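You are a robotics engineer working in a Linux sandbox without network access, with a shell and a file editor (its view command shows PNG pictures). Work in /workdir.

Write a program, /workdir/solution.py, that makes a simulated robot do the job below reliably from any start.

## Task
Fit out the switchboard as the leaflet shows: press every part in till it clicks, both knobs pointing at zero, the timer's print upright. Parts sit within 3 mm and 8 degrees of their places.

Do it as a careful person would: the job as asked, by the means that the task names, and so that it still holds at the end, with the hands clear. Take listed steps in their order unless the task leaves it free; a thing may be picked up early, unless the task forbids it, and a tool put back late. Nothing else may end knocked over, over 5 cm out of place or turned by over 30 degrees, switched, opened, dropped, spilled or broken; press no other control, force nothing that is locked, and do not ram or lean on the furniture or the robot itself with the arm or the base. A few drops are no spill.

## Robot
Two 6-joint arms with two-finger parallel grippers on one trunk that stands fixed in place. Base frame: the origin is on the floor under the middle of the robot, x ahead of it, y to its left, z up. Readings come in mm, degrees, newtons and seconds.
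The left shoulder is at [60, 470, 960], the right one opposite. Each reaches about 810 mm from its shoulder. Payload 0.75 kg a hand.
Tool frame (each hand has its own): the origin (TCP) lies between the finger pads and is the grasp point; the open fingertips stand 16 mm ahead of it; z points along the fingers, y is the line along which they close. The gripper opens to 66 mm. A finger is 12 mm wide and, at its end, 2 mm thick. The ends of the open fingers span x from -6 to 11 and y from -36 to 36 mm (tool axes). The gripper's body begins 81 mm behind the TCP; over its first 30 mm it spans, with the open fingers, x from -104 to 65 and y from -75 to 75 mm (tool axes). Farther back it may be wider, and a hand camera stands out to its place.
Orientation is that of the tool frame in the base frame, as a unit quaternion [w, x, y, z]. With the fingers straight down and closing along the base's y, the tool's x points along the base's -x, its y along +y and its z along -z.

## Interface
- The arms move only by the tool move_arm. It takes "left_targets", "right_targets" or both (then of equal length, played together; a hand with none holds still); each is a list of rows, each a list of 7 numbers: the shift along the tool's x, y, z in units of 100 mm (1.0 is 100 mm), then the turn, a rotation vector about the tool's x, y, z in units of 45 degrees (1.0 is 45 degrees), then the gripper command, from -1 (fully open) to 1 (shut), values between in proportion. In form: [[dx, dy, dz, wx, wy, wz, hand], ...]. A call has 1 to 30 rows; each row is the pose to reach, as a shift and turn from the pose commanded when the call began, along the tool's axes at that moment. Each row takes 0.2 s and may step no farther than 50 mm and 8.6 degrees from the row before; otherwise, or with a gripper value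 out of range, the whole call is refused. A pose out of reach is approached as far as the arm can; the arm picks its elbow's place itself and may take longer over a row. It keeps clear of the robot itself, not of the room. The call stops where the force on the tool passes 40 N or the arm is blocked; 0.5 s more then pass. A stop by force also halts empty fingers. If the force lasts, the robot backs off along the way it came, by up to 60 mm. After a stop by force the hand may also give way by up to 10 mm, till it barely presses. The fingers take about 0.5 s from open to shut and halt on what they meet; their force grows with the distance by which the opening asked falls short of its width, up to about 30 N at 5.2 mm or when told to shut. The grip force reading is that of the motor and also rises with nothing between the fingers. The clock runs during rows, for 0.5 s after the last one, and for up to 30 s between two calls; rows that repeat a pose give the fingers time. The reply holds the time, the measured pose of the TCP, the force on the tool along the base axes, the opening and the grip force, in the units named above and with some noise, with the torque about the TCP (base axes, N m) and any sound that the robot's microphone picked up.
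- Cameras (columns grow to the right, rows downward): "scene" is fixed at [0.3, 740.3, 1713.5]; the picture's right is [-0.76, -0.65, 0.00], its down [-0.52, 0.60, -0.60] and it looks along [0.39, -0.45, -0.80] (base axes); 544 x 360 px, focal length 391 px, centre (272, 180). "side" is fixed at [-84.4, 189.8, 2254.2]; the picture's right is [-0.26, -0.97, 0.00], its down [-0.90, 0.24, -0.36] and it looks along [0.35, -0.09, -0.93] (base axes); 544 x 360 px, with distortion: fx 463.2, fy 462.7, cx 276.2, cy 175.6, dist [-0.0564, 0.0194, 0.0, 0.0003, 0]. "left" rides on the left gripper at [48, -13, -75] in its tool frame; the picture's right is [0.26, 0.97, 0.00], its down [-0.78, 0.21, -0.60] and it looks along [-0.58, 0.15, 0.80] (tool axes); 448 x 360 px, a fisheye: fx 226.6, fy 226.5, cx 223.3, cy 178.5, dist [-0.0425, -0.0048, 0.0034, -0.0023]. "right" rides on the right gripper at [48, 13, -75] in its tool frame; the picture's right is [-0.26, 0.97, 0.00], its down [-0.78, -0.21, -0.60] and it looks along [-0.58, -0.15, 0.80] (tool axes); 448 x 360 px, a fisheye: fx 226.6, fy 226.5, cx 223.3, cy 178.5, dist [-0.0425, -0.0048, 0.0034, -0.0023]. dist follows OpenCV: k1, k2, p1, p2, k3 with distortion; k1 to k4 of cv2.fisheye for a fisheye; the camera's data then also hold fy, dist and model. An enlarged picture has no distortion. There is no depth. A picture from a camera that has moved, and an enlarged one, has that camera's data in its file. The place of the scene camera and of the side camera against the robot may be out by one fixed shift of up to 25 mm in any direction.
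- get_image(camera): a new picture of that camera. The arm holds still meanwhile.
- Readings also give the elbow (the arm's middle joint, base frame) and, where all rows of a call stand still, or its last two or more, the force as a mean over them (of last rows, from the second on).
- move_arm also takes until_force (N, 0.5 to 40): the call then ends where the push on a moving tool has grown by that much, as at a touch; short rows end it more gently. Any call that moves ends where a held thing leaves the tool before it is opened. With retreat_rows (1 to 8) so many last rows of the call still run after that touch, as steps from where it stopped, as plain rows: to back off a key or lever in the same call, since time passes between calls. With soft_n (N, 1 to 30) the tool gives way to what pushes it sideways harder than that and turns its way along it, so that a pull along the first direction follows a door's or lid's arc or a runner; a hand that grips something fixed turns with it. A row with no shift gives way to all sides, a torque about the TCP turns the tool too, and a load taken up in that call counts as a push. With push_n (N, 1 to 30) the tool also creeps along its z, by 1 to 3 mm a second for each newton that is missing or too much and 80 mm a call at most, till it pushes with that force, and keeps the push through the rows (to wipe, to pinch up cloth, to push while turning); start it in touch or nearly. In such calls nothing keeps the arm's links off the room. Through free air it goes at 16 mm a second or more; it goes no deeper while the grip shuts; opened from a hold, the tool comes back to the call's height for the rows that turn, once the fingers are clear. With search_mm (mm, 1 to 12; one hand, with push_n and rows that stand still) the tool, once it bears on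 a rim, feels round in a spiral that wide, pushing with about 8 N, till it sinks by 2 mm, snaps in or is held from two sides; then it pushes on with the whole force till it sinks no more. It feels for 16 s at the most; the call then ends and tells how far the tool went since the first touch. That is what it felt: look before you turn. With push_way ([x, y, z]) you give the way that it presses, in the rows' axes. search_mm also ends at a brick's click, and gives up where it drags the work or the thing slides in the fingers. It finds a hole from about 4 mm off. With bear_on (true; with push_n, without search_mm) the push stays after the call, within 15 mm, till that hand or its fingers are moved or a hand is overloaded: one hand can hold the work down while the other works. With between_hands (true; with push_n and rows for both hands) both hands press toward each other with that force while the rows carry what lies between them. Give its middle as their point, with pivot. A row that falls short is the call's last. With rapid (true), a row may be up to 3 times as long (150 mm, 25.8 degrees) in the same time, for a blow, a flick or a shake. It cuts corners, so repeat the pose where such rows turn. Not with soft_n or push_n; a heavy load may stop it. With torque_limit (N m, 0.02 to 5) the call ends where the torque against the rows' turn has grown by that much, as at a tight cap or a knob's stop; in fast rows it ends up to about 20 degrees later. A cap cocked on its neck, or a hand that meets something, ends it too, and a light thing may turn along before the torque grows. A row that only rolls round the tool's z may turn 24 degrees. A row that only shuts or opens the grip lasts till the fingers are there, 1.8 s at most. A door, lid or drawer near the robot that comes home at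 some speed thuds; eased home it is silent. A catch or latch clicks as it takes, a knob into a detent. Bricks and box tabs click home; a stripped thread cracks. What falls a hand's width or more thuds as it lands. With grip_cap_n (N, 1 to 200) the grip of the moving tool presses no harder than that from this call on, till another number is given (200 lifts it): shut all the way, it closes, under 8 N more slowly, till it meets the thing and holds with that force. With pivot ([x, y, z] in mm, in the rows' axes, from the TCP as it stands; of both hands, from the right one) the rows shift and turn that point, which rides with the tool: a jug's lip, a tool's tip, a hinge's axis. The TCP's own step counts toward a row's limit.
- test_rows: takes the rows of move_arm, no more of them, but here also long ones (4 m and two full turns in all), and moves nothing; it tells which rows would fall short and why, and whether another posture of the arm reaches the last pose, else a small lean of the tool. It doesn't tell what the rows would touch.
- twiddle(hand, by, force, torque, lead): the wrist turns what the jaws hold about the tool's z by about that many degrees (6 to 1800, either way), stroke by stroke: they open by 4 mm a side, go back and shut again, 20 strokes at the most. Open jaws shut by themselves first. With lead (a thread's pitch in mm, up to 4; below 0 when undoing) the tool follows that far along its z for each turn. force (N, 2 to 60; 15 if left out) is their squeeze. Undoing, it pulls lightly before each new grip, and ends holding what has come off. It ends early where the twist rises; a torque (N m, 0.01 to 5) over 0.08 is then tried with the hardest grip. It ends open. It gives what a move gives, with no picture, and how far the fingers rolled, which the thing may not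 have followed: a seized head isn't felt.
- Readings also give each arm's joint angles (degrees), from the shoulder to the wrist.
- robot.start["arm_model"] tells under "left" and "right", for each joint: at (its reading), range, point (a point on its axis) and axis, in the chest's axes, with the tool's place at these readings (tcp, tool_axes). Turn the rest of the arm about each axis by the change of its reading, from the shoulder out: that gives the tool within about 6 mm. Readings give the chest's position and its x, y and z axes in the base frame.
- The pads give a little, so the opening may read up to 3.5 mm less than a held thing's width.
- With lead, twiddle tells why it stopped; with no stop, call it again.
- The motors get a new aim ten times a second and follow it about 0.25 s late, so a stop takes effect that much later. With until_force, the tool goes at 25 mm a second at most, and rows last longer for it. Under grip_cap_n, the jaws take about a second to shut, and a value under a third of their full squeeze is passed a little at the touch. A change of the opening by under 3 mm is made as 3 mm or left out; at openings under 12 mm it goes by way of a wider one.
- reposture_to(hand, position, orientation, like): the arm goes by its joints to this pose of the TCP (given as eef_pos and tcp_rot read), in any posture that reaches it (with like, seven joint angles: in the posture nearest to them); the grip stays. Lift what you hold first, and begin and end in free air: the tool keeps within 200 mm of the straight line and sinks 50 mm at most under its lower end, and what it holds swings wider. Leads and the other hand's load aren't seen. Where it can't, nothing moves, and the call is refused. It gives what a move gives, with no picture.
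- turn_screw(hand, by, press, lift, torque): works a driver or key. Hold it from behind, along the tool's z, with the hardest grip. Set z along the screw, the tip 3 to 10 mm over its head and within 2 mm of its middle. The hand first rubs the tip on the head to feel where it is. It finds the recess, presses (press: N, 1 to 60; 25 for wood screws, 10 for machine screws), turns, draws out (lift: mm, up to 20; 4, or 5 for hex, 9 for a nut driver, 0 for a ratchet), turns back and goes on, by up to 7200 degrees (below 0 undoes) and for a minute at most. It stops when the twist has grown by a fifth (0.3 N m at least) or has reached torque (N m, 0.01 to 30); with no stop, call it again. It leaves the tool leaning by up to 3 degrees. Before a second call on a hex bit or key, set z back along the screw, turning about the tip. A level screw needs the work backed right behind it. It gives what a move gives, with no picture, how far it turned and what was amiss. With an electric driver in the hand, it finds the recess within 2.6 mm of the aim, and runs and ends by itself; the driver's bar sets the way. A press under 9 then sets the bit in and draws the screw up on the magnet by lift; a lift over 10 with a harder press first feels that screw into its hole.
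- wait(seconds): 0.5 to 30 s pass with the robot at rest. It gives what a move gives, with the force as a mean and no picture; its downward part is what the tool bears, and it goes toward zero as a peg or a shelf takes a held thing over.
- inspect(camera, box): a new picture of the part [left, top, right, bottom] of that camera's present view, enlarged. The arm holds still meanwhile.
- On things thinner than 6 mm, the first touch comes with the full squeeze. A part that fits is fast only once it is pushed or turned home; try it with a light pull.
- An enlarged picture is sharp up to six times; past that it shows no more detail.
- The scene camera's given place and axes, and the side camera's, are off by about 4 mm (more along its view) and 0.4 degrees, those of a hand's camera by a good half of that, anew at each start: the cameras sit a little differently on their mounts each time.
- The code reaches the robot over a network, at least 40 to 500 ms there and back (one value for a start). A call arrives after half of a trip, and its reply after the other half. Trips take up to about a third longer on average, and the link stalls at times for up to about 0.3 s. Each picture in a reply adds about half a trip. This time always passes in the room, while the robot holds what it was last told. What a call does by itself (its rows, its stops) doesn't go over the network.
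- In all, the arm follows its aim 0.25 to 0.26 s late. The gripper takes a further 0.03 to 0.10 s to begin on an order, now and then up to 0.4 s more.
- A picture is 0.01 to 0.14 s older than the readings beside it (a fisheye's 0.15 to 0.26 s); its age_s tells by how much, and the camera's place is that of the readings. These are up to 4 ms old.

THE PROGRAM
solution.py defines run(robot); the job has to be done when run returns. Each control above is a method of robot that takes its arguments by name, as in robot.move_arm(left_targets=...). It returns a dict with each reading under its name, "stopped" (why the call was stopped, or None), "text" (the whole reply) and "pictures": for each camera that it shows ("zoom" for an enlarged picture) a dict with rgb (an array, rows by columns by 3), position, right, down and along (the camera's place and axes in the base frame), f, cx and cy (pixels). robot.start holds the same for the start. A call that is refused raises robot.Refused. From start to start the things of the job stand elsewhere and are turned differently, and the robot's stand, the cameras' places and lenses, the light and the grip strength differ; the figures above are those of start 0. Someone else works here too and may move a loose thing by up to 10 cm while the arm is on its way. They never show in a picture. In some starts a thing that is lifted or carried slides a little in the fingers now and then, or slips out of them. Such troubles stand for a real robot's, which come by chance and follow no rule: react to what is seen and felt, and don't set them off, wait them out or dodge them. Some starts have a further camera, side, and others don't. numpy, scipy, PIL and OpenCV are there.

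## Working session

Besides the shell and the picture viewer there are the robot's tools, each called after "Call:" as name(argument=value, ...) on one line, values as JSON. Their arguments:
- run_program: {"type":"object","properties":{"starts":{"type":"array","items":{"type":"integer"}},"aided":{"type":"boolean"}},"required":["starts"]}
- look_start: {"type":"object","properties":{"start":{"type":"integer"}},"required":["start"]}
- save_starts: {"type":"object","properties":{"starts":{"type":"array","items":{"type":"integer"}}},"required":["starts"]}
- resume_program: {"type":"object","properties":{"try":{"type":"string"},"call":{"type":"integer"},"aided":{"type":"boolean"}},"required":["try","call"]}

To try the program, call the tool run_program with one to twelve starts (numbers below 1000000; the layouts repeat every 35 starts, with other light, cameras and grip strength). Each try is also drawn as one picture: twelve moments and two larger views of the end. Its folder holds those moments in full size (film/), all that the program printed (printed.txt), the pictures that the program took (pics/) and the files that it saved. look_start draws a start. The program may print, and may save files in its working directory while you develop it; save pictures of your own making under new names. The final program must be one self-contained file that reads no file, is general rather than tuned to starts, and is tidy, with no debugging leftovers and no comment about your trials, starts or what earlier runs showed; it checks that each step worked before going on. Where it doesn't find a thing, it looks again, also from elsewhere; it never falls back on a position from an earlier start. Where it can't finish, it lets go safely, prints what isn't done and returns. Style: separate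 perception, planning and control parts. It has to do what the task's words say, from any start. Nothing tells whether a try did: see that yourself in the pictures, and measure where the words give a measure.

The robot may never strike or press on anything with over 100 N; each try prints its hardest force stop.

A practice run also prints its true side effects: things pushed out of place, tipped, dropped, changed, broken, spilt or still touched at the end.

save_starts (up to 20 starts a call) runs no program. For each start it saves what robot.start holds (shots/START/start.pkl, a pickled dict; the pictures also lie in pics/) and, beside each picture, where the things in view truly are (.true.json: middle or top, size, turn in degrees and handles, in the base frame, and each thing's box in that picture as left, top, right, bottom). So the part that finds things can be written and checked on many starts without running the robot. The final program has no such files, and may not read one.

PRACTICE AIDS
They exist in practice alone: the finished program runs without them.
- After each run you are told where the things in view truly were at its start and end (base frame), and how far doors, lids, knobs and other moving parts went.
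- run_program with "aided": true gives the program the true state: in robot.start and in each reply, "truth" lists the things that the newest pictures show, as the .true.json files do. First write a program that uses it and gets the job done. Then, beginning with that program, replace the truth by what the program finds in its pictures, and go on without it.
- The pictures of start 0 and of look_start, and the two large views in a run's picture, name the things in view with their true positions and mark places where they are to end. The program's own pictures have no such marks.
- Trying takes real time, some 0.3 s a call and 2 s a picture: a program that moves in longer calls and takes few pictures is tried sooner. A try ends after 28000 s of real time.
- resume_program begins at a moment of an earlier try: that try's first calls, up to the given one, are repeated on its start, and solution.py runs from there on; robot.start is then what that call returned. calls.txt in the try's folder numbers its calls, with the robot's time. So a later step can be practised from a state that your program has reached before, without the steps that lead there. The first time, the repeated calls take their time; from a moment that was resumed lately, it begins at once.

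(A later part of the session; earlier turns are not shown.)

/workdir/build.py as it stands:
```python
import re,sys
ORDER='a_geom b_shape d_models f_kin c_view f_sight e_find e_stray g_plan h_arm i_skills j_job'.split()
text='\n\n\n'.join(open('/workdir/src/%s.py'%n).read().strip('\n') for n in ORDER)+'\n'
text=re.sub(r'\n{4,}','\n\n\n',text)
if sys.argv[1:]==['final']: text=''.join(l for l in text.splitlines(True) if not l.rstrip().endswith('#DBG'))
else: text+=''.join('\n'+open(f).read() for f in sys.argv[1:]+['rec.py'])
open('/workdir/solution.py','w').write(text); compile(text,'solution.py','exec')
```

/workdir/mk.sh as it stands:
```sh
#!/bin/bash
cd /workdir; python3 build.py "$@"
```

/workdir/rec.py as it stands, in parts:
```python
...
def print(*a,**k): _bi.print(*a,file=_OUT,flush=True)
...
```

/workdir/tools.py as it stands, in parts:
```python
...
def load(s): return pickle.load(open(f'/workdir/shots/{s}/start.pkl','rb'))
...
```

Call:
run_program(starts=[1000,1001,1002,1003,1004,1005,1006,1007,1008,1009,1010,1011], aided=false)

```text
start 1000: the program ran to its end; ended at 1253 s after 817 calls; force stops 0; side effects: none; picture: runs/036_start1000/film.png
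truly, at the start (base frame, mm): porcelain fuse middle [310.0, 110.0, 752.0], turned 126.0 degrees; porcelain fuse middle [493.0, 326.0, 752.0], turned -10.0 degrees; small fuse middle [631.0, 234.0, 750.0], turned -95.0 degrees; relay middle [602.0, 7.0, 751.0], turned 134.0 degrees; relay middle [609.0, -231.0, 751.0], turned -168.0 degrees; timer middle [289.0, -272.0, 762.0], turned 68.0 degrees; red lamp lens middle [309.0, 331.0, 750.0], turned -49.0 degrees; yellow lamp lens middle [348.0, 387.0, 750.0], turned -64.0 degrees; green lamp lens middle [564.0, 159.0, 750.0], turned 31.0 degrees; heat knob middle [576.0, -285.0, 750.0], turned -111.0 degrees; heat knob middle [575.0, -350.0, 750.0], turned -17.0 degrees; switchboard leaflet middle [762.0, -87.0, 873.0], turned -87.0 degrees
truly, at the end (base frame, mm): porcelain fuse middle [510.0, 21.0, 803.0], turned 90.0 degrees; porcelain fuse middle [510.0, 81.0, 803.0], turned 90.0 degrees; small fuse middle [510.0, -40.0, 802.0], turned 90.0 degrees; relay middle [510.0, -145.0, 808.0], turned 90.0 degrees; relay middle [510.0, -95.0, 808.0], turned -90.0 degrees; timer middle [410.0, -180.0, 811.0], turned -90.0 degrees; red lamp lens middle [405.0, 80.0, 795.0], turned 178.0 degrees; yellow lamp lens middle [405.0, 32.0, 795.0], turned 146.0 degrees; green lamp lens middle [405.0, -16.0, 795.0], turned 16.0 degrees; heat knob middle [405.0, -123.0, 793.0], turned -90.0 degrees; heat knob middle [405.0, -67.0, 793.0], turned -91.0 degrees
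Recovering from: the fingers didn't shut on the part
Recovering from: the part lies wrongly in the fingers

start 1001: the program ran to its end; ended at 1241 s after 732 calls; force stops 0; side effects: none; picture: runs/036_start1001/film.png
truly, at the start (base frame, mm): porcelain fuse middle [660.0, 373.0, 752.0], turned -12.0 degrees; porcelain fuse middle [300.0, 355.0, 752.0], turned 157.0 degrees; small fuse middle [298.0, 106.0, 750.0], turned 14.0 degrees; relay middle [293.0, -55.0, 751.0], turned -49.0 degrees; relay middle [533.0, -333.0, 751.0], turned 0.0 degrees; timer middle [380.0, -247.0, 762.0], turned -25.0 degrees; red lamp lens middle [373.0, 280.0, 750.0], turned 8.0 degrees; yellow lamp lens middle [480.0, 282.0, 750.0], turned 47.0 degrees; green lamp lens middle [610.0, 58.0, 750.0], turned -78.0 degrees; heat knob middle [466.0, -184.0, 750.0], turned 166.0 degrees; heat knob middle [534.0, -192.0, 750.0], turned 157.0 degrees
truly, at the end (base frame, mm): porcelain fuse middle [510.0, 120.0, 802.0], turned 90.0 degrees; porcelain fuse middle [510.0, 180.0, 802.0], turned 90.0 degrees; small fuse middle [510.0, 60.0, 802.0], turned 90.0 degrees; relay middle [510.0, -44.0, 808.0], turned -90.0 degrees; relay middle [510.0, 6.0, 808.0], turned -90.0 degrees; timer middle [410.0, -80.0, 811.0], turned -90.0 degrees; red lamp lens middle [405.0, 180.0, 795.0], turned -114.0 degrees; yellow lamp lens middle [405.0, 132.0, 795.0], turned -179.0 degrees; green lamp lens middle [405.0, 84.0, 795.0], turned 58.0 degrees; heat knob middle [405.0, -23.0, 793.0], turned -89.0 degrees; heat knob middle [405.0, 33.0, 793.0], turned -91.0 degrees
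Recovering from: the hand doesn't get to the part
Recovering from: the hand doesn't get to the part
Recovering from: the part isn't where it was

start 1002: the program ran to its end; ended at 846 s after 541 calls; force stops 0; side effects: none; picture: runs/036_start1002/film.png
truly, at the start (base frame, mm): porcelain fuse middle [447.0, 159.0, 753.0], turned 67.0 degrees; porcelain fuse middle [308.0, -89.0, 752.0], turned 65.0 degrees; small fuse middle [558.0, 166.0, 750.0], turned 54.0 degrees; relay middle [459.0, -459.0, 751.0], turned 115.0 degrees; relay middle [370.0, -291.0, 751.0], turned 90.0 degrees; timer middle [327.0, -396.0, 762.0], turned 85.0 degrees; red lamp lens middle [550.0, 352.0, 750.0], turned -154.0 degrees; yellow lamp lens middle [317.0, 316.0, 750.0], turned 132.0 degrees; green lamp lens middle [461.0, 305.0, 750.0], turned 133.0 degrees; heat knob middle [640.0, -289.0, 750.0], turned 87.0 degrees; heat knob middle [574.0, -372.0, 750.0], turned -130.0 degrees
truly, at the end (base frame, mm): porcelain fuse middle [510.0, 80.0, 802.0], turned 90.0 degrees; porcelain fuse middle [510.0, 19.0, 802.0], turned -90.0 degrees; small fuse middle [510.0, -40.0, 802.0], turned 90.0 degrees; relay middle [510.0, -95.0, 808.0], turned -90.0 degrees; relay middle [510.0, -145.0, 808.0], turned -90.0 degrees; timer middle [410.0, -180.0, 811.0], turned -90.0 degrees; red lamp lens middle [405.0, 80.0, 795.0], turned 162.0 degrees; yellow lamp lens middle [405.0, 32.0, 795.0], turned -122.0 degrees; green lamp lens middle [405.0, -16.0, 795.0], turned -77.0 degrees; heat knob middle [405.0, -123.0, 793.0], turned -90.0 degrees; heat knob middle [405.0, -67.0, 793.0], turned -89.0 degrees

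start 1003: the program ran to its end; ended at 1082 s after 641 calls; force stops 0; side effects: none; picture: runs/036_start1003/film.png
truly, at the start (base frame, mm): porcelain fuse middle [342.0, 241.0, 752.0], turned -144.0 degrees; porcelain fuse middle [600.0, 387.0, 752.0], turned -34.0 degrees; small fuse middle [456.0, 367.0, 750.0], turned 179.0 degrees; relay middle [608.0, -233.0, 751.0], turned 146.0 degrees; relay middle [356.0, -86.0, 751.0], turned 10.0 degrees; timer middle [453.0, -163.0, 762.0], turned 77.0 degrees; red lamp lens middle [402.0, 319.0, 750.0], turned 36.0 degrees; yellow lamp lens middle [627.0, 522.0, 750.0], turned 78.0 degrees; green lamp lens middle [658.0, 260.0, 750.0], turned 171.0 degrees; heat knob middle [630.0, -165.0, 750.0], turned -127.0 degrees; heat knob middle [600.0, -324.0, 750.0], turned -64.0 degrees; switchboard leaflet middle [800.0, 106.0, 873.0], turned -90.0 degrees
truly, at the end (base frame, mm): porcelain fuse middle [560.0, 230.0, 802.0], turned 90.0 degrees; porcelain fuse middle [560.0, 170.0, 802.0], turned 90.0 degrees; small fuse middle [560.0, 110.0, 802.0], turned 90.0 degrees; relay middle [560.0, 55.0, 808.0], turned -90.0 degrees; relay middle [560.0, 6.0, 808.0], turned -90.0 degrees; timer middle [460.0, -30.0, 811.0], turned -90.0 degrees; red lamp lens middle [455.0, 230.0, 795.0], turned 126.0 degrees; yellow lamp lens middle [455.0, 182.0, 795.0], turned 18.0 degrees; green lamp lens middle [455.0, 134.0, 795.0], turned -84.0 degrees; heat knob middle [455.0, 27.0, 793.0], turned -90.0 degrees; heat knob middle [455.0, 83.0, 793.0], turned -89.0 degrees
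Recovering from: the part isn't where it was

start 1004: the program ran to its end; ended at 921 s after 609 calls; force stops 0; side effects: none; picture: runs/036_start1004/film.png
truly, at the start (base frame, mm): porcelain fuse middle [378.0, 276.0, 752.0], turned 170.0 degrees; porcelain fuse middle [356.0, 446.0, 752.0], turned 171.0 degrees; small fuse middle [291.0, 135.0, 750.0], turned 151.0 degrees; relay middle [418.0, -348.0, 751.0], turned 179.0 degrees; relay middle [284.0, -265.0, 751.0], turned 71.0 degrees; timer middle [437.0, -278.0, 762.0], turned 178.0 degrees; red lamp lens middle [541.0, 338.0, 750.0], turned 166.0 degrees; yellow lamp lens middle [523.0, 258.0, 750.0], turned -24.0 degrees; green lamp lens middle [386.0, 349.0, 750.0], turned -86.0 degrees; heat knob middle [532.0, -203.0, 750.0], turned 13.0 degrees; heat knob middle [561.0, -345.0, 750.0], turned -110.0 degrees; switchboard leaflet middle [761.0, -40.0, 873.0], turned -93.0 degrees
truly, at the end (base frame, mm): porcelain fuse middle [510.0, 180.0, 802.0], turned 90.0 degrees; porcelain fuse middle [510.0, 120.0, 802.0], turned 90.0 degrees; small fuse middle [510.0, 60.0, 802.0], turned 90.0 degrees; relay middle [510.0, -44.0, 809.0], turned -89.0 degrees; relay middle [510.0, 5.0, 808.0], turned -90.0 degrees; timer middle [410.0, -80.0, 811.0], turned -90.0 degrees; red lamp lens middle [405.0, 180.0, 795.0], turned 111.0 degrees; yellow lamp lens middle [405.0, 132.0, 795.0], turned 142.0 degrees; green lamp lens middle [405.0, 84.0, 795.0], turned 34.0 degrees; heat knob middle [405.0, -23.0, 793.0], turned -90.0 degrees; heat knob middle [405.0, 33.0, 793.0], turned -90.0 degrees
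truly, parts that move: light switch rocker turns from -7 (shut) to 7 (open) degrees: 7 at the start, 7 to 7 on the way, 7 at the end
Recovering from: the part isn't where it was

start 1005: the program ran to its end; ended at 1561 s after 834 calls; force stops 0; side effects: board relay0 on the floor; picture: runs/036_start1005/film.png
truly, at the start (base frame, mm): porcelain fuse middle [593.0, 223.0, 752.0], turned 134.0 degrees; porcelain fuse middle [436.0, 408.0, 752.0], turned 88.0 degrees; small fuse middle [507.0, 299.0, 750.0], turned -48.0 degrees; relay middle [272.0, 73.0, 751.0], turned 42.0 degrees; relay middle [428.0, -179.0, 751.0], turned -29.0 degrees; timer middle [376.0, -333.0, 762.0], turned -37.0 degrees; red lamp lens middle [582.0, 300.0, 750.0], turned 42.0 degrees; yellow lamp lens middle [282.0, 191.0, 750.0], turned 87.0 degrees; green lamp lens middle [680.0, 335.0, 750.0], turned 113.0 degrees; heat knob middle [531.0, -187.0, 750.0], turned 14.0 degrees; heat knob middle [500.0, -253.0, 750.0], turned -151.0 degrees
truly, at the end (base frame, mm): porcelain fuse middle [510.0, 120.0, 803.0], turned 90.0 degrees; porcelain fuse middle [510.0, 180.0, 802.0], turned 90.0 degrees; small fuse middle [510.0, 60.0, 802.0], turned 90.0 degrees; relay middle [381.0, -36.0, 11.0], turned 102.0 degrees; relay middle [510.0, 4.0, 809.0], turned -90.0 degrees; timer middle [410.0, -80.0, 811.0], turned -90.0 degrees; red lamp lens middle [405.0, 180.0, 795.0], turned 87.0 degrees; yellow lamp lens middle [405.0, 132.0, 795.0], turned -32.0 degrees; green lamp lens middle [405.0, 84.0, 795.0], turned 143.0 degrees; heat knob middle [405.0, -23.0, 793.0], turned -90.0 degrees; heat knob middle [405.0, 33.0, 793.0], turned -90.0 degrees
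truly, parts that move: light switch rocker turns from -7 (shut) to 7 (open) degrees: 7 at the start, 7 to 7 on the way, 7 at the end
Recovering from: stopped in row 9 (left hand): the held thing left the tool; the commanded pose is now the measured one
Recovering from: stopped in row 9 (right hand): the held thing left the tool; the commanded pose is now the measured one
Recovering from: the hand doesn't get to the part
Recovering from: the hand doesn't get to the part
Not done: a relay isn't fitted

start 1006: the program ran to its end; ended at 1116 s after 616 calls; force stops 0; side effects: none; picture: runs/036_start1006/film.png
truly, at the start (base frame, mm): porcelain fuse middle [433.0, 325.0, 752.0], turned 57.0 degrees; porcelain fuse middle [313.0, 197.0, 752.0], turned -130.0 degrees; small fuse middle [588.0, 337.0, 750.0], turned 170.0 degrees; relay middle [627.0, -41.0, 751.0], turned -99.0 degrees; relay middle [436.0, -349.0, 751.0], turned 131.0 degrees; timer middle [359.0, -260.0, 762.0], turned -93.0 degrees; red lamp lens middle [381.0, 257.0, 750.0], turned -115.0 degrees; yellow lamp lens middle [607.0, 203.0, 750.0], turned -125.0 degrees; green lamp lens middle [393.0, 391.0, 750.0], turned 107.0 degrees; heat knob middle [418.0, -178.0, 750.0], turned 148.0 degrees; heat knob middle [479.0, -253.0, 750.0], turned -138.0 degrees
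truly, at the end (base frame, mm): porcelain fuse middle [510.0, 180.0, 802.0], turned 90.0 degrees; porcelain fuse middle [510.0, 120.0, 802.0], turned 90.0 degrees; small fuse middle [510.0, 60.0, 802.0], turned 90.0 degrees; relay middle [510.0, 5.0, 808.0], turned -90.0 degrees; relay middle [510.0, -45.0, 808.0], turned -90.0 degrees; timer middle [410.0, -80.0, 811.0], turned -89.0 degrees; red lamp lens middle [405.0, 180.0, 795.0], turned 19.0 degrees; yellow lamp lens middle [405.0, 132.0, 795.0], turned 143.0 degrees; green lamp lens middle [405.0, 84.0, 795.0], turned -177.0 degrees; heat knob middle [405.0, -23.0, 793.0], turned -90.0 degrees; heat knob middle [405.0, 33.0, 793.0], turned -90.0 degrees
Recovering from: the part isn't where it was

start 1007: the program ran to its end; ended at 812 s after 506 calls; force stops 0; side effects: none; picture: runs/036_start1007/film.png
truly, at the start (base frame, mm): porcelain fuse middle [439.0, 314.0, 752.0], turned -4.0 degrees; porcelain fuse middle [634.0, 300.0, 752.0], turned 101.0 degrees; small fuse middle [588.0, 201.0, 750.0], turned 137.0 degrees; relay middle [668.0, -132.0, 751.0], turned -10.0 degrees; relay middle [429.0, -395.0, 751.0], turned -30.0 degrees; timer middle [351.0, -254.0, 762.0], turned -174.0 degrees; red lamp lens middle [392.0, 209.0, 750.0], turned 55.0 degrees; yellow lamp lens middle [370.0, 406.0, 750.0], turned -104.0 degrees; green lamp lens middle [536.0, 339.0, 750.0], turned -154.0 degrees; heat knob middle [437.0, -315.0, 750.0], turned -119.0 degrees; heat knob middle [640.0, -375.0, 750.0], turned -9.0 degrees
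truly, at the end (base frame, mm): porcelain fuse middle [560.0, 70.0, 803.0], turned 90.0 degrees; porcelain fuse middle [560.0, 130.0, 802.0], turned 90.0 degrees; small fuse middle [560.0, 10.0, 802.0], turned 90.0 degrees; relay middle [690.0, -48.0, 751.0], turned -12.0 degrees; relay middle [560.0, -45.0, 808.0], turned -90.0 degrees; timer middle [460.0, -130.0, 811.0], turned -90.0 degrees; red lamp lens middle [455.0, 130.0, 795.0], turned 177.0 degrees; yellow lamp lens middle [455.0, 82.0, 795.0], turned 105.0 degrees; green lamp lens middle [455.0, 34.0, 795.0], turned -108.0 degrees; heat knob middle [455.0, -17.0, 793.0], turned -90.0 degrees; heat knob middle [455.0, -73.0, 793.0], turned -90.0 degrees
Recovering from: the part isn't where it was
Not done: a relay isn't fitted

start 1008: the program ran to its end; ended at 1038 s after 677 calls; force stops 0; side effects: none; picture: runs/036_start1008/film.png
truly, at the start (base frame, mm): porcelain fuse middle [377.0, 416.0, 752.0], turned -136.0 degrees; porcelain fuse middle [559.0, 490.0, 752.0], turned -93.0 degrees; small fuse middle [468.0, 365.0, 750.0], turned 4.0 degrees; relay middle [448.0, -133.0, 751.0], turned -74.0 degrees; relay middle [585.0, -165.0, 751.0], turned 96.0 degrees; timer middle [326.0, -123.0, 762.0], turned -151.0 degrees; red lamp lens middle [601.0, 218.0, 750.0], turned 128.0 degrees; yellow lamp lens middle [534.0, 410.0, 750.0], turned -150.0 degrees; green lamp lens middle [593.0, 340.0, 750.0], turned 2.0 degrees; heat knob middle [518.0, -101.0, 750.0], turned 122.0 degrees; heat knob middle [499.0, -232.0, 750.0], turned 10.0 degrees
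truly, at the end (base frame, mm): porcelain fuse middle [510.0, 221.0, 802.0], turned 90.0 degrees; porcelain fuse middle [510.0, 280.0, 802.0], turned 90.0 degrees; small fuse middle [510.0, 161.0, 803.0], turned 90.0 degrees; relay middle [510.0, 105.0, 808.0], turned -91.0 degrees; relay middle [510.0, 55.0, 808.0], turned -90.0 degrees; timer middle [410.0, 20.0, 811.0], turned -90.0 degrees; red lamp lens middle [405.0, 280.0, 795.0], turned -143.0 degrees; yellow lamp lens middle [405.0, 232.0, 795.0], turned 149.0 degrees; green lamp lens middle [405.0, 184.0, 795.0], turned -161.0 degrees; heat knob middle [405.0, 77.0, 793.0], turned -89.0 degrees; heat knob middle [405.0, 133.0, 793.0], turned -91.0 degrees
Recovering from: the part isn't where it was

start 1009: the program ran to its end; ended at 904 s after 616 calls; force stops 0; side effects: none; picture: runs/036_start1009/film.png
truly, at the start (base frame, mm): porcelain fuse middle [298.0, -25.0, 752.0], turned 159.0 degrees; porcelain fuse middle [535.0, 343.0, 752.0], turned 51.0 degrees; small fuse middle [330.0, 198.0, 750.0], turned 73.0 degrees; relay middle [514.0, -323.0, 751.0], turned 4.0 degrees; relay middle [296.0, -113.0, 751.0], turned -137.0 degrees; timer middle [427.0, -445.0, 762.0], turned 54.0 degrees; red lamp lens middle [383.0, 274.0, 750.0], turned 46.0 degrees; yellow lamp lens middle [630.0, 316.0, 750.0], turned -165.0 degrees; green lamp lens middle [305.0, 289.0, 750.0], turned 168.0 degrees; heat knob middle [695.0, -250.0, 750.0], turned -81.0 degrees; heat knob middle [528.0, -271.0, 750.0], turned -162.0 degrees; switchboard leaflet middle [701.0, 59.0, 873.0], turned -86.0 degrees
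truly, at the end (base frame, mm): porcelain fuse middle [510.0, 21.0, 802.0], turned 90.0 degrees; porcelain fuse middle [510.0, 81.0, 803.0], turned 90.0 degrees; small fuse middle [510.0, -39.0, 802.0], turned 90.0 degrees; relay middle [510.0, -94.0, 809.0], turned -90.0 degrees; relay middle [510.0, -145.0, 808.0], turned -90.0 degrees; timer middle [410.0, -180.0, 811.0], turned -91.0 degrees; red lamp lens middle [405.0, 80.0, 795.0], turned -90.0 degrees; yellow lamp lens middle [405.0, 32.0, 795.0], turned -108.0 degrees; green lamp lens middle [405.0, -16.0, 795.0], turned -179.0 degrees; heat knob middle [405.0, -123.0, 793.0], turned -90.0 degrees; heat knob middle [405.0, -67.0, 793.0], turned -90.0 degrees
Recovering from: the part isn't where it was

start 1010: the program ran to its end; ended at 984 s after 677 calls; force stops 0; side effects: none; picture: runs/036_start1010/film.png
truly, at the start (base frame, mm): porcelain fuse middle [320.0, -15.0, 752.0], turned -8.0 degrees; porcelain fuse middle [566.0, 175.0, 752.0], turned 107.0 degrees; small fuse middle [289.0, 198.0, 750.0], turned -48.0 degrees; relay middle [454.0, -379.0, 751.0], turned 62.0 degrees; relay middle [547.0, -371.0, 751.0], turned -113.0 degrees; timer middle [317.0, -447.0, 762.0], turned -22.0 degrees; red lamp lens middle [301.0, 50.0, 750.0], turned -11.0 degrees; yellow lamp lens middle [310.0, 286.0, 750.0], turned 49.0 degrees; green lamp lens middle [363.0, 140.0, 750.0], turned 55.0 degrees; heat knob middle [594.0, -296.0, 750.0], turned -173.0 degrees; heat knob middle [739.0, -406.0, 750.0], turned 166.0 degrees
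truly, at the end (base frame, mm): porcelain fuse middle [510.0, -30.0, 802.0], turned 90.0 degrees; porcelain fuse middle [510.0, 30.0, 802.0], turned 90.0 degrees; small fuse middle [510.0, -90.0, 803.0], turned -90.0 degrees; relay middle [510.0, -195.0, 808.0], turned -90.0 degrees; relay middle [510.0, -145.0, 808.0], turned -89.0 degrees; timer middle [410.0, -230.0, 811.0], turned -90.0 degrees; red lamp lens middle [405.0, 30.0, 795.0], turned 156.0 degrees; yellow lamp lens middle [405.0, -18.0, 795.0], turned -106.0 degrees; green lamp lens middle [405.0, -66.0, 795.0], turned 142.0 degrees; heat knob middle [405.0, -117.0, 793.0], turned -90.0 degrees; heat knob middle [405.0, -173.0, 793.0], turned -90.0 degrees

start 1011: the program ran to its end; ended at 1020 s after 598 calls; force stops 0; side effects: none; picture: runs/036_start1011/film.png
truly, at the start (base frame, mm): porcelain fuse middle [412.0, 239.0, 752.0], turned 103.0 degrees; porcelain fuse middle [572.0, 249.0, 752.0], turned 102.0 degrees; small fuse middle [370.0, 317.0, 750.0], turned 57.0 degrees; relay middle [288.0, -78.0, 751.0], turned 165.0 degrees; relay middle [527.0, -320.0, 751.0], turned 88.0 degrees; timer middle [362.0, -298.0, 762.0], turned -35.0 degrees; red lamp lens middle [475.0, 233.0, 750.0], turned -157.0 degrees; yellow lamp lens middle [293.0, 288.0, 750.0], turned -117.0 degrees; green lamp lens middle [475.0, 166.0, 750.0], turned 78.0 degrees; heat knob middle [599.0, -203.0, 750.0], turned -156.0 degrees; heat knob middle [707.0, -318.0, 750.0], turned -133.0 degrees; switchboard leaflet middle [737.0, -39.0, 873.0], turned -92.0 degrees
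truly, at the end (base frame, mm): porcelain fuse middle [510.0, 20.0, 803.0], turned 90.0 degrees; porcelain fuse middle [510.0, 80.0, 802.0], turned 90.0 degrees; small fuse middle [510.0, -40.0, 802.0], turned 90.0 degrees; relay middle [510.0, -144.0, 808.0], turned -90.0 degrees; relay middle [510.0, -95.0, 808.0], turned -90.0 degrees; timer middle [410.0, -180.0, 811.0], turned -90.0 degrees; red lamp lens middle [405.0, 80.0, 795.0], turned 32.0 degrees; yellow lamp lens middle [405.0, 32.0, 795.0], turned 93.0 degrees; green lamp lens middle [405.0, -16.0, 795.0], turned 167.0 degrees; heat knob middle [405.0, -67.0, 793.0], turned -90.0 degrees; heat knob middle [405.0, -123.0, 793.0], turned -89.0 degrees
```

View /workdir/runs/036_start1005/film.png

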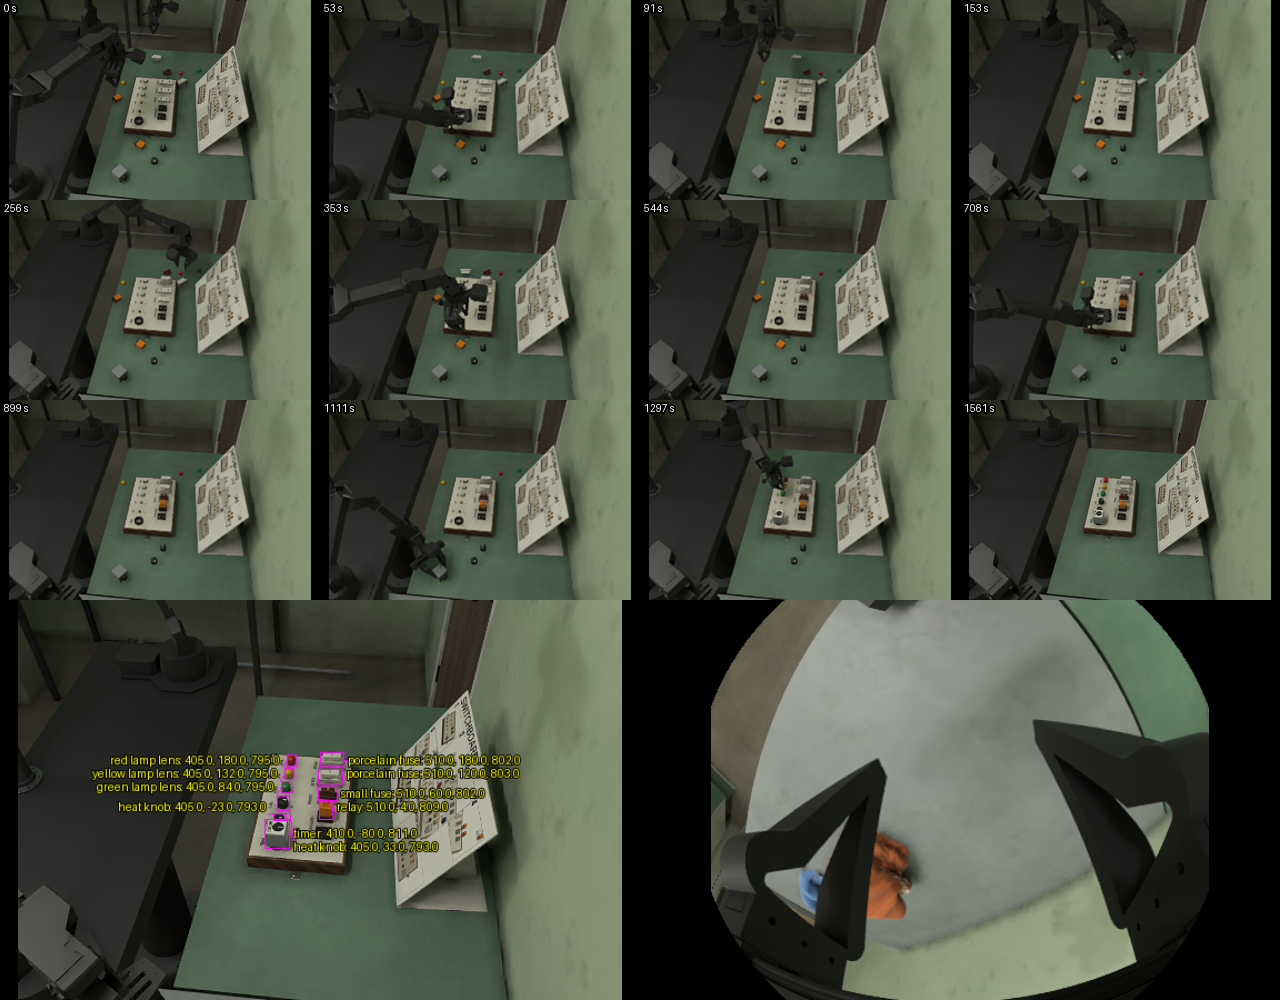

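View /workdir/runs/036_start1007/film.png

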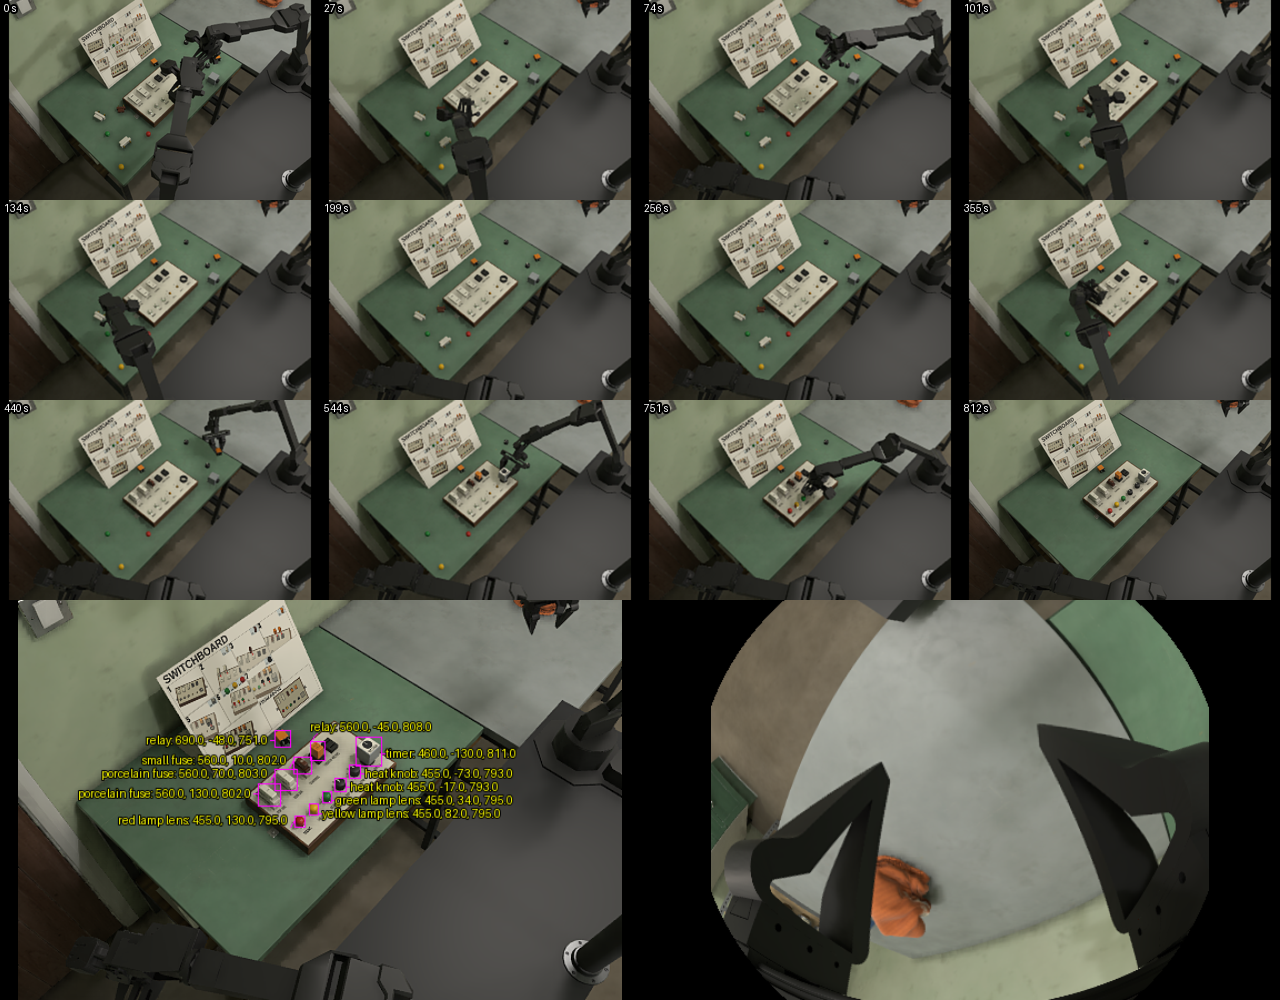

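```bash
cd /workdir; ls runs/036_start1005 runs/036_start1005/pics | head -30; head -5 runs/036_start1005/calls.txt | cut -c1-300; grep -n "left the tool" runs/036_start1005/calls.txt | cut -c1-300
```

```text
runs/036_start1005:
calls.txt
film
film.png
pics
printed.txt
solution.py

runs/036_start1005/pics:
000_left.json
000_left.png
000_right.json
000_right.png
000_scene.json
000_scene.png
000_side.json
000_side.png
005_left.json
005_left.png
008_left.json
008_left.png
010_left.json
010_left.png
013_left.json
013_left.png
016_left.json
016_left.png
018_left.json
018_left.png
021_left.json
1 1.8 s reposture_to
2 4.4 s reposture_to
3 8.4 s move_arm
4 8.7 s get_image
5 13.7 s move_arm
```

```bash
cd /workdir && cp solution.py final_v1.py && ./mk.sh && awk '$2>560 && $2<740' runs/036_start1005/calls.txt | tr '\n' ';' | cut -c1-3000; ls runs/036_start1005/film
```

```text
301 561.3 s move_arm;302 561.6 s inspect;303 567.4 s move_arm;304 567.7 s inspect;305 569.6 s move_arm;306 571.2 s move_arm;307 572.8 s move_arm;308 573.0 s inspect;309 573.9 s get_image;310 575.2 s move_arm;311 576.4 s move_arm;312 577.5 s move_arm;313 578.7 s move_arm;314 580.5 s move_arm;315 582.3 s move_arm;316 584.0 s move_arm;317 585.8 s move_arm;318 587.6 s move_arm;319 589.4 s move_arm;320 591.1 s move_arm;321 592.9 s move_arm;322 594.2 s move_arm;323 594.6 s inspect;324 596.4 s move_arm;325 597.9 s move_arm;326 599.2 s move_arm;327 600.6 s move_arm;328 602.0 s move_arm;329 603.8 s move_arm;330 605.6 s move_arm;331 614.1 s move_arm;332 614.4 s inspect;333 616.1 s move_arm;334 617.7 s move_arm;335 619.5 s move_arm;336 620.6 s move_arm;337 621.8 s move_arm;338 623.4 s move_arm;339 625.0 s move_arm;340 626.2 s move_arm;341 627.4 s move_arm;342 628.6 s move_arm;343 630.4 s move_arm;344 630.7 s inspect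;345 632.8 s move_arm;346 633.0 s inspect;347 636.7 s move_arm;348 638.4 s move_arm;349 639.4 s reposture_to;350 643.0 s move_arm;351 643.2 s inspect;352 647.4 s move_arm;353 647.7 s get_image;354 650.1 s move_arm;355 650.4 s get_image;356 652.2 s move_arm;357 652.5 s get_image;358 655.9 s move_arm;359 660.3 s move_arm;360 660.5 s get_image;361 662.5 s move_arm;362 662.8 s get_image;363 665.2 s move_arm;364 665.4 s get_image;365 667.2 s move_arm;366 667.5 s get_image;367 670.9 s move_arm;368 671.1 s get_image;369 675.9 s move_arm;370 676.2 s get_image;371 679.2 s move_arm;372 679.5 s get_image;373 682.1 s move_arm;374 682.4 s get_image;375 686.4 s move_arm;376 686.6 s get_image;377 689.8 s move_arm;378 690.1 s get_image;379 693.1 s move_arm;380 693.5 s get_image;381 698.2 s move_arm;382 703.2 s move_arm;383 703.5 s get_image;384 708.1 s move_arm;385 708.4 s get_image;386 710.6 s move_arm;387 710.9 s get_image;388 713.3 s move_arm;389 713.6 s get_image;390 719.0 s move_arm;391 719.2 s get_image;392 722.8 s move_arm;393 723.1 s get_image;394 725.3 s move_arm;395 725.6 s get_image;
00_0s.png
01_53s.png
02_91s.png
03_153s.png
04_256s.png
05_353s.png
06_544s.png
07_708s.png
08_899s.png
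09_1111s.png
10_1297s.png
11_1561s.png
```

Call:
run_program(starts=[1005,1007], aided=true)

```text
start 1005: the program ran to its end; ended at 1112 s after 650 calls; force stops 0; side effects: none; picture: runs/037_start1005/film.png
truly, at the start (base frame, mm): porcelain fuse middle [593.0, 223.0, 752.0], turned 134.0 degrees; porcelain fuse middle [436.0, 408.0, 752.0], turned 88.0 degrees; small fuse middle [507.0, 299.0, 750.0], turned -48.0 degrees; relay middle [272.0, 73.0, 751.0], turned 42.0 degrees; relay middle [428.0, -179.0, 751.0], turned -29.0 degrees; timer middle [376.0, -333.0, 762.0], turned -37.0 degrees; red lamp lens middle [582.0, 300.0, 750.0], turned 42.0 degrees; yellow lamp lens middle [282.0, 191.0, 750.0], turned 87.0 degrees; green lamp lens middle [680.0, 335.0, 750.0], turned 113.0 degrees; heat knob middle [531.0, -187.0, 750.0], turned 14.0 degrees; heat knob middle [500.0, -253.0, 750.0], turned -151.0 degrees
truly, at the end (base frame, mm): porcelain fuse middle [510.0, 120.0, 802.0], turned 90.0 degrees; porcelain fuse middle [510.0, 180.0, 803.0], turned 91.0 degrees; small fuse middle [510.0, 60.0, 802.0], turned 90.0 degrees; relay middle [510.0, -45.0, 808.0], turned -90.0 degrees; relay middle [510.0, 5.0, 808.0], turned -89.0 degrees; timer middle [410.0, -80.0, 811.0], turned -90.0 degrees; red lamp lens middle [405.0, 180.0, 795.0], turned 0.0 degrees; yellow lamp lens middle [405.0, 132.0, 795.0], turned -33.0 degrees; green lamp lens middle [405.0, 84.0, 795.0], turned 143.0 degrees; heat knob middle [405.0, -23.0, 793.0], turned -90.0 degrees; heat knob middle [405.0, 33.0, 793.0], turned -90.0 degrees

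start 1007: the program ran to its end; ended at 1064 s after 687 calls; force stops 0; side effects: none; picture: runs/037_start1007/film.png
truly, at the start (base frame, mm): porcelain fuse middle [439.0, 314.0, 752.0], turned -4.0 degrees; porcelain fuse middle [634.0, 300.0, 752.0], turned 101.0 degrees; small fuse middle [588.0, 201.0, 750.0], turned 137.0 degrees; relay middle [668.0, -132.0, 751.0], turned -10.0 degrees; relay middle [429.0, -395.0, 751.0], turned -30.0 degrees; timer middle [351.0, -254.0, 762.0], turned -174.0 degrees; red lamp lens middle [392.0, 209.0, 750.0], turned 55.0 degrees; yellow lamp lens middle [370.0, 406.0, 750.0], turned -104.0 degrees; green lamp lens middle [536.0, 339.0, 750.0], turned -154.0 degrees; heat knob middle [437.0, -315.0, 750.0], turned -119.0 degrees; heat knob middle [640.0, -375.0, 750.0], turned -9.0 degrees
truly, at the end (base frame, mm): porcelain fuse middle [560.0, 70.0, 802.0], turned 90.0 degrees; porcelain fuse middle [560.0, 130.0, 802.0], turned 90.0 degrees; small fuse middle [560.0, 10.0, 803.0], turned 90.0 degrees; relay middle [560.0, -95.0, 808.0], turned -90.0 degrees; relay middle [560.0, -45.0, 808.0], turned -90.0 degrees; timer middle [460.0, -130.0, 811.0], turned -90.0 degrees; red lamp lens middle [455.0, 130.0, 795.0], turned -28.0 degrees; yellow lamp lens middle [455.0, 82.0, 795.0], turned 108.0 degrees; green lamp lens middle [455.0, 34.0, 795.0], turned -95.0 degrees; heat knob middle [455.0, -17.0, 793.0], turned -90.0 degrees; heat knob middle [455.0, -73.0, 793.0], turned -89.0 degrees
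```

```bash
cd /workdir && python3 - <<'E'
import json,glob,numpy as np
np.set_printoptions(precision=2,suppress=True)
for f in sorted(glob.glob('runs/036_start1005/pics/*.json')):
    n=int(f.split('/')[-1][:3])
    if 325<=n<=356:
        d=json.load(open(f)); p=np.array(d['position']); a=np.array(d['along'])
        print(f.split('/')[-1],p,a,'hits',p+a*(750-p[2])/a[2])
E
ls runs/036_start1005/pics | sed -n 100,220p | tr '\n' ' '
```

```text
327_zoom.json [527.3  90.5 909.5] [-0.13 -0.13 -0.98] hits [506.04  69.29 750.  ]
336_zoom.json [ 451.1 -180.1  903.4] [-0.09 -0.13 -0.99] hits [ 436.59 -199.69  750.  ]
344_zoom.json [ 450.3 -177.   847.7] [-0.11 -0.14 -0.98] hits [ 439.07 -190.55  750.  ]
346_zoom.json [ 448.9 -176.1  896.2] [-0.1  -0.13 -0.99] hits [ 433.8  -195.99  750.  ]
348_zoom.json [502.  -90.5 875.1] [ 0.12  0.99 -0.  ] hits [ 4508.58 33480.25   750.  ]
353_zoom.json [502.4 -90.6 837.3] [ 0.12  0.99 -0.01] hits [ 1773.45 10223.27   750.  ]
354_right.json [502.4 -90.6 837.2] [ 0.12  0.99 -0.01] hits [ 1758.08 10090.26   750.  ]
175_zoom.png 184_zoom.json 184_zoom.png 186_zoom.json 186_zoom.png 192_zoom.json 192_zoom.png 194_zoom.json 194_zoom.png 196_left.json 196_left.png 199_left.json 199_left.png 201_left.json 201_left.png 203_left.json 203_left.png 206_right.json 206_right.png 208_right.json 208_right.png 210_right.json 210_right.png 214_zoom.json 214_zoom.png 216_zoom.json 216_zoom.png 227_zoom.json 227_zoom.png 229_zoom.json 229_zoom.png 231_zoom.json 231_zoom.png 242_zoom.json 242_zoom.png 255_zoom.json 255_zoom.png 257_zoom.json 257_zoom.png 259_zoom.json 259_zoom.png 263_zoom.json 263_zoom.png 264_left.json 264_left.png 272_zoom.json 272_zoom.png 279_zoom.json 279_zoom.png 288_zoom.json 288_zoom.png 290_zoom.json 290_zoom.png 292_zoom.json 292_zoom.png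 304_zoom.json 304_zoom.png 312_zoom.json 312_zoom.png 314_zoom.json 314_zoom.png 317_zoom.json 317_zoom.png 321_zoom.json 321_zoom.png 322_left.json 322_left.png 327_zoom.json 327_zoom.png 336_zoom.json 336_zoom.png 344_zoom.json 344_zoom.png 346_zoom.json 346_zoom.png 348_zoom.json 348_zoom.png 353_zoom.json 353_zoom.png 354_right.json 354_right.png 368_zoom.json 368_zoom.png 378_zoom.json 378_zoom.png 390_zoom.json 390_zoom.png 392_zoom.json 392_zoom.png 398_zoom.json 398_zoom.png 400_right.json 400_right.png 402_right.json 402_right.png 404_right.json 404_right.png 407_left.json 407_left.png 409_left.json 409_left.png 411_left.json 411_left.png 413_left.json 413_left.png 416_left.json 416_left.png 418_left.json 418_left.png 420_left.json 420_left.png 422_left.json 422_left.png 424_left.json 424_left.png 426_left.json 426_left.png 428_left.json 428_left.png 431_right.json 431_right.png 
```

```bash
cd /workdir && grep "==\|TROUBLE\|Recov" runs/037_start1005/out.txt | cut -c1-120; grep "==\|TROUBLE\|Recov" runs/037_start1007/out.txt | cut -c1-120; awk '$2>140 && $2<300' runs/036_start1007/calls.txt | tr '\n' ';' | cut -c1-3000;
```

```text
== porcelain fuse left stops 0    cost 2.4 width 58 z [-0.   0.7 -0.7] t=167
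== porcelain fuse left stops 1    cost 10.4 width 28 z [ 0.  1. -0.] t=231
  TROUBLE c125 
Recovering from: the hand doesn't get to the part
== porcelain fuse left stops 1    cost 11.4 width 28 z [ 0.  1. -0.] t=275
== porcelain fuse left stops 0    cost 3.8 width 58 z [-0.   0.8 -0.6] t=331
== small fuse left stops 1    cost 7.4 width 44 z [-0.  1. -0.] t=389
== small fuse left stops 0    cost 4.2 width 44 z [-0.   0.7 -0.8] t=438
== relay right stops 0    cost 2.5 width 29 z [-0.   0.8 -0.6] t=496
== relay right stops 1    cost 9.4 width 44 z [-0.3  1.  -0. ] t=567
  TROUBLE c321 
Recovering from: stopped in row 5 (right hand): the held thing left the tool; the commanded pose is now the measured one
== relay left stops 2    cost 9.7 width 29 z [-0.   1.  -0.3] t=604
== relay right stops 1    cost 5.1 width 29 z [-0.  1. -0.] t=655
== relay right stops 0    cost 1.9 width 29 z [-0.   0.8 -0.7] t=701
== timer right stops 0    cost 2.0 width 45 z [-0.   0.7 -0.7] t=767
== red lens left stops 0    cost -0.3 width 23 z [ 0. -0. -1.] t=817
== yellow lens left stops 0    cost -0.4 width 23 z [-0.2  0.1 -1. ] t=898
== green lens left stops 0    cost 0.9 width 23 z [ 0.4 -0.1 -0.9] t=950
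== knob right stops 0    cost 0.1 width 28 z [ 0.1  0.1 -1. ] t=992
== knob right stops 0    cost 0.3 width 28 z [ 0. -0. -1.] t=1050
== relay right stops 1 rough   cost 4.4 width 29 z [-0.1  0.8  0.5] t=178
== porcelain fuse left stops 0    cost 2.9 width 58 z [-0.   0.8 -0.7] t=236
== porcelain fuse left stops 0    cost 4.6 width 58 z [-0.   0.8 -0.6] t=288
== small fuse left stops 0    cost 8.7 width 44 z [-0.   0.7 -0.8] t=345
== relay right stops 0    cost 2.4 width 29 z [-0.   0.8 -0.6] t=404
== relay right stops 0    cost 2.2 width 29 z [-0.   0.8 -0.6] t=458
  TROUBLE c262 
Recovering from: the part isn't where it was
== relay right stops 1    cost 5.5 width 29 z [-0.  1. -0.] t=515
== relay right stops 0    cost 2.0 width 29 z [-0.   0.8 -0.7] t=549
== timer right stops 0    cost 2.1 width 45 z [-0.   0.8 -0.6] t=607
== red lens left stops 0    cost -0.5 width 23 z [ 0. -0. -1.] t=653
== red lens left stops 1 rough  doubtful cost 2.1 width 23 z [ 0.  0. -1.] t=725
== red lens left stops 0    cost -0.5 width 23 z [ 0.  0. -1.] t=756
== yellow lens left stops 0    cost -0.2 width 23 z [ 0. -0. -1.] t=794
== green lens left stops 0    cost -0.2 width 23 z [-0.1 -0.2 -1. ] t=876
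== knob right stops 0    cost 0.0 width 28 z [ 0.2  0.  -1. ] t=957
== knob right stops 0    cost 0.3 width 28 z [ 0.1 -0.2 -1. ] t=1010
66 144.2 s move_arm;67 144.3 s inspect;68 146.3 s move_arm;69 146.5 s inspect;70 153.8 s move_arm;71 154.7 s move_arm;72 154.8 s inspect;73 157.3 s move_arm;74 157.4 s inspect;75 161.7 s move_arm;76 161.8 s inspect;77 165.7 s move_arm;78 165.8 s inspect;79 170.5 s move_arm;80 174.4 s move_arm;81 174.6 s inspect;82 180.8 s move_arm;83 180.9 s inspect;84 187.1 s move_arm;85 187.2 s inspect;86 199.0 s move_arm;87 205.1 s move_arm;88 205.2 s inspect;89 207.2 s move_arm;90 214.0 s move_arm;91 215.8 s move_arm;92 215.9 s inspect;93 220.6 s move_arm;94 220.7 s get_image;95 222.5 s move_arm;96 222.7 s get_image;97 224.9 s move_arm;98 225.0 s get_image;99 226.7 s move_arm;100 226.8 s get_image;101 229.8 s move_arm;102 234.4 s move_arm;103 234.5 s get_image;104 236.3 s move_arm;105 236.4 s get_image;106 238.7 s move_arm;107 238.8 s get_image;108 240.4 s move_arm;109 240.6 s get_image;110 244.9 s move_arm;111 249.4 s move_arm;112 249.6 s inspect;113 256.2 s move_arm;114 260.4 s move_arm;115 260.5 s inspect;116 262.1 s move_arm;117 263.6 s move_arm;118 265.0 s move_arm;119 266.1 s move_arm;120 267.5 s move_arm;121 269.0 s move_arm;122 270.0 s move_arm;123 271.1 s move_arm;124 272.1 s move_arm;125 273.9 s move_arm;126 274.0 s inspect;127 276.1 s move_arm;128 276.3 s inspect;129 282.3 s move_arm;130 282.5 s inspect;131 284.4 s move_arm;132 285.8 s move_arm;133 287.3 s move_arm;134 287.4 s inspect;135 288.1 s get_image;136 289.3 s move_arm;137 290.4 s move_arm;138 291.4 s move_arm;139 292.4 s move_arm;140 294.1 s move_arm;141 295.8 s move_arm;142 297.4 s move_arm;143 299.1 s move_arm;
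```

```bash
cd /workdir && python3 - <<'E'
import json,glob,numpy as np,cv2
np.set_printoptions(precision=2,suppress=True)
ims=[]
for f in sorted(glob.glob('runs/036_start1005/pics/*.json')):
    n=int(f.split('/')[-1][:3])
    if 366<=n<=402:
        d=json.load(open(f)); p=np.array(d['position']); a=np.array(d['along'])
        print(f.split('/')[-1],p,a,'hits',p+a*(750-p[2])/a[2])
        ims.append(cv2.resize(cv2.imread(f[:-4]+'png'),(320,320)))
cv2.imwrite('v/a.png',np.hstack(ims[:5]))
print()
for f in sorted(glob.glob('runs/036_start1007/pics/*.json')):
    n=int(f.split('/')[-1][:3])
    if 85<=n<=135:
        d=json.load(open(f)); p=np.array(d['position']); a=np.array(d['along'])
        print(f.split('/')[-1],p,a,'hits',p+a*(750-p[2])/a[2])
E
```

```text
368_zoom.json [502.7 -89.4 825.7] [ 0.12  0.99 -0.01] hits [1447.75 7822.45  750.  ]
378_zoom.json [278.7  88.5 901. ] [ 0.12 -0.37 -0.92] hits [298.3   28.31 750.  ]
390_zoom.json [277.   87.7 841. ] [ 0.11 -0.39 -0.91] hits [287.71  48.58 750.  ]
392_zoom.json [274.6  87.3 882.9] [ 0.11 -0.4  -0.91] hits [290.49  29.13 750.  ]
398_zoom.json [ 304.9 -166.3  914.3] [ 0.26  0.59 -0.77] hits [360.8  -39.78 750.  ]
400_right.json [ 327.3  -32.2 1102.5] [ 0.86 -0.16 -0.49] hits [ 940.52 -150.15  750.  ]
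402_right.json [ 322.8 -263.1 1116.9] [ 0.55 -0.17 -0.82] hits [ 569.3  -340.51  750.  ]

086_zoom.json [ 473.  -369.5  925.9] [-0.27  0.67 -0.69] hits [ 403.8  -198.12  750.  ]
088_zoom.json [ 400.1 -311.7  923.7] [-0.29  0.67 -0.69] hits [ 326.88 -142.31  750.  ]
092_zoom.json [ 437.9 -236.5  931.9] [-0.64 -0.28 -0.71] hits [ 273.74 -307.89  750.  ]
094_zoom.json [ 436.1 -178.6  913.2] [-0.48 -0.64 -0.6 ] hits [ 303.96 -352.91  750.  ]
096_zoom.json [ 267.4 -243.2  925.8] [ 0.69 -0.12 -0.71] hits [ 437.92 -273.8   750.  ]
099_zoom.json [ 619.5 -152.8  943.6] [ 0.24 -0.22 -0.94] hits [ 669.3  -198.94  750.  ]
103_zoom.json [545.9 169.7 933.6] [ 0.29  0.54 -0.79] hits [613.27 295.35 750.  ]
105_zoom.json [488.6 362.1 915.5] [-0.28 -0.56 -0.78] hits [429.78 242.33 750.  ]
108_zoom.json [577.4 261.7 933.4] [ 0.3   0.54 -0.79] hits [646.1  386.72 750.  ]
112_zoom.json [ 655.5 -152.   917. ] [-0.06  0.2  -0.98] hits [ 645.97 -117.45  750.  ]
117_zoom.json [ 608.  -150.6  917.2] [ 0.21 -0.24 -0.95] hits [ 645.42 -193.32  750.  ]
119_right.json [ 325.9  -49.1 1087.5] [ 0.84 -0.1  -0.54] hits [ 855.05 -112.56  750.  ]
121_right.json [ 305.7  -54.5 1121. ] [ 0.49 -0.05 -0.87] hits [514.82 -76.16 750.  ]
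123_right.json [ 324.2 -287.1 1122.9] [ 0.57 -0.07 -0.82] hits [ 581.31 -318.93  750.  ]
126_right.json [ 406.8 -289.8 1111. ] [ 0.8  -0.08 -0.59] hits [ 891.98 -341.09  750.  ]
129_left.json [ 327.8   44.9 1102.5] [ 0.87  0.17 -0.47] hits [982.97 173.62 750.  ]
131_left.json [ 310.1   43.9 1112.9] [ 0.53  0.17 -0.83] hits [539.47 118.95 750.  ]
134_left.json [ 328.4  280.4 1117.4] [ 0.57  0.19 -0.8 ] hits [591.19 366.43 750.  ]
```

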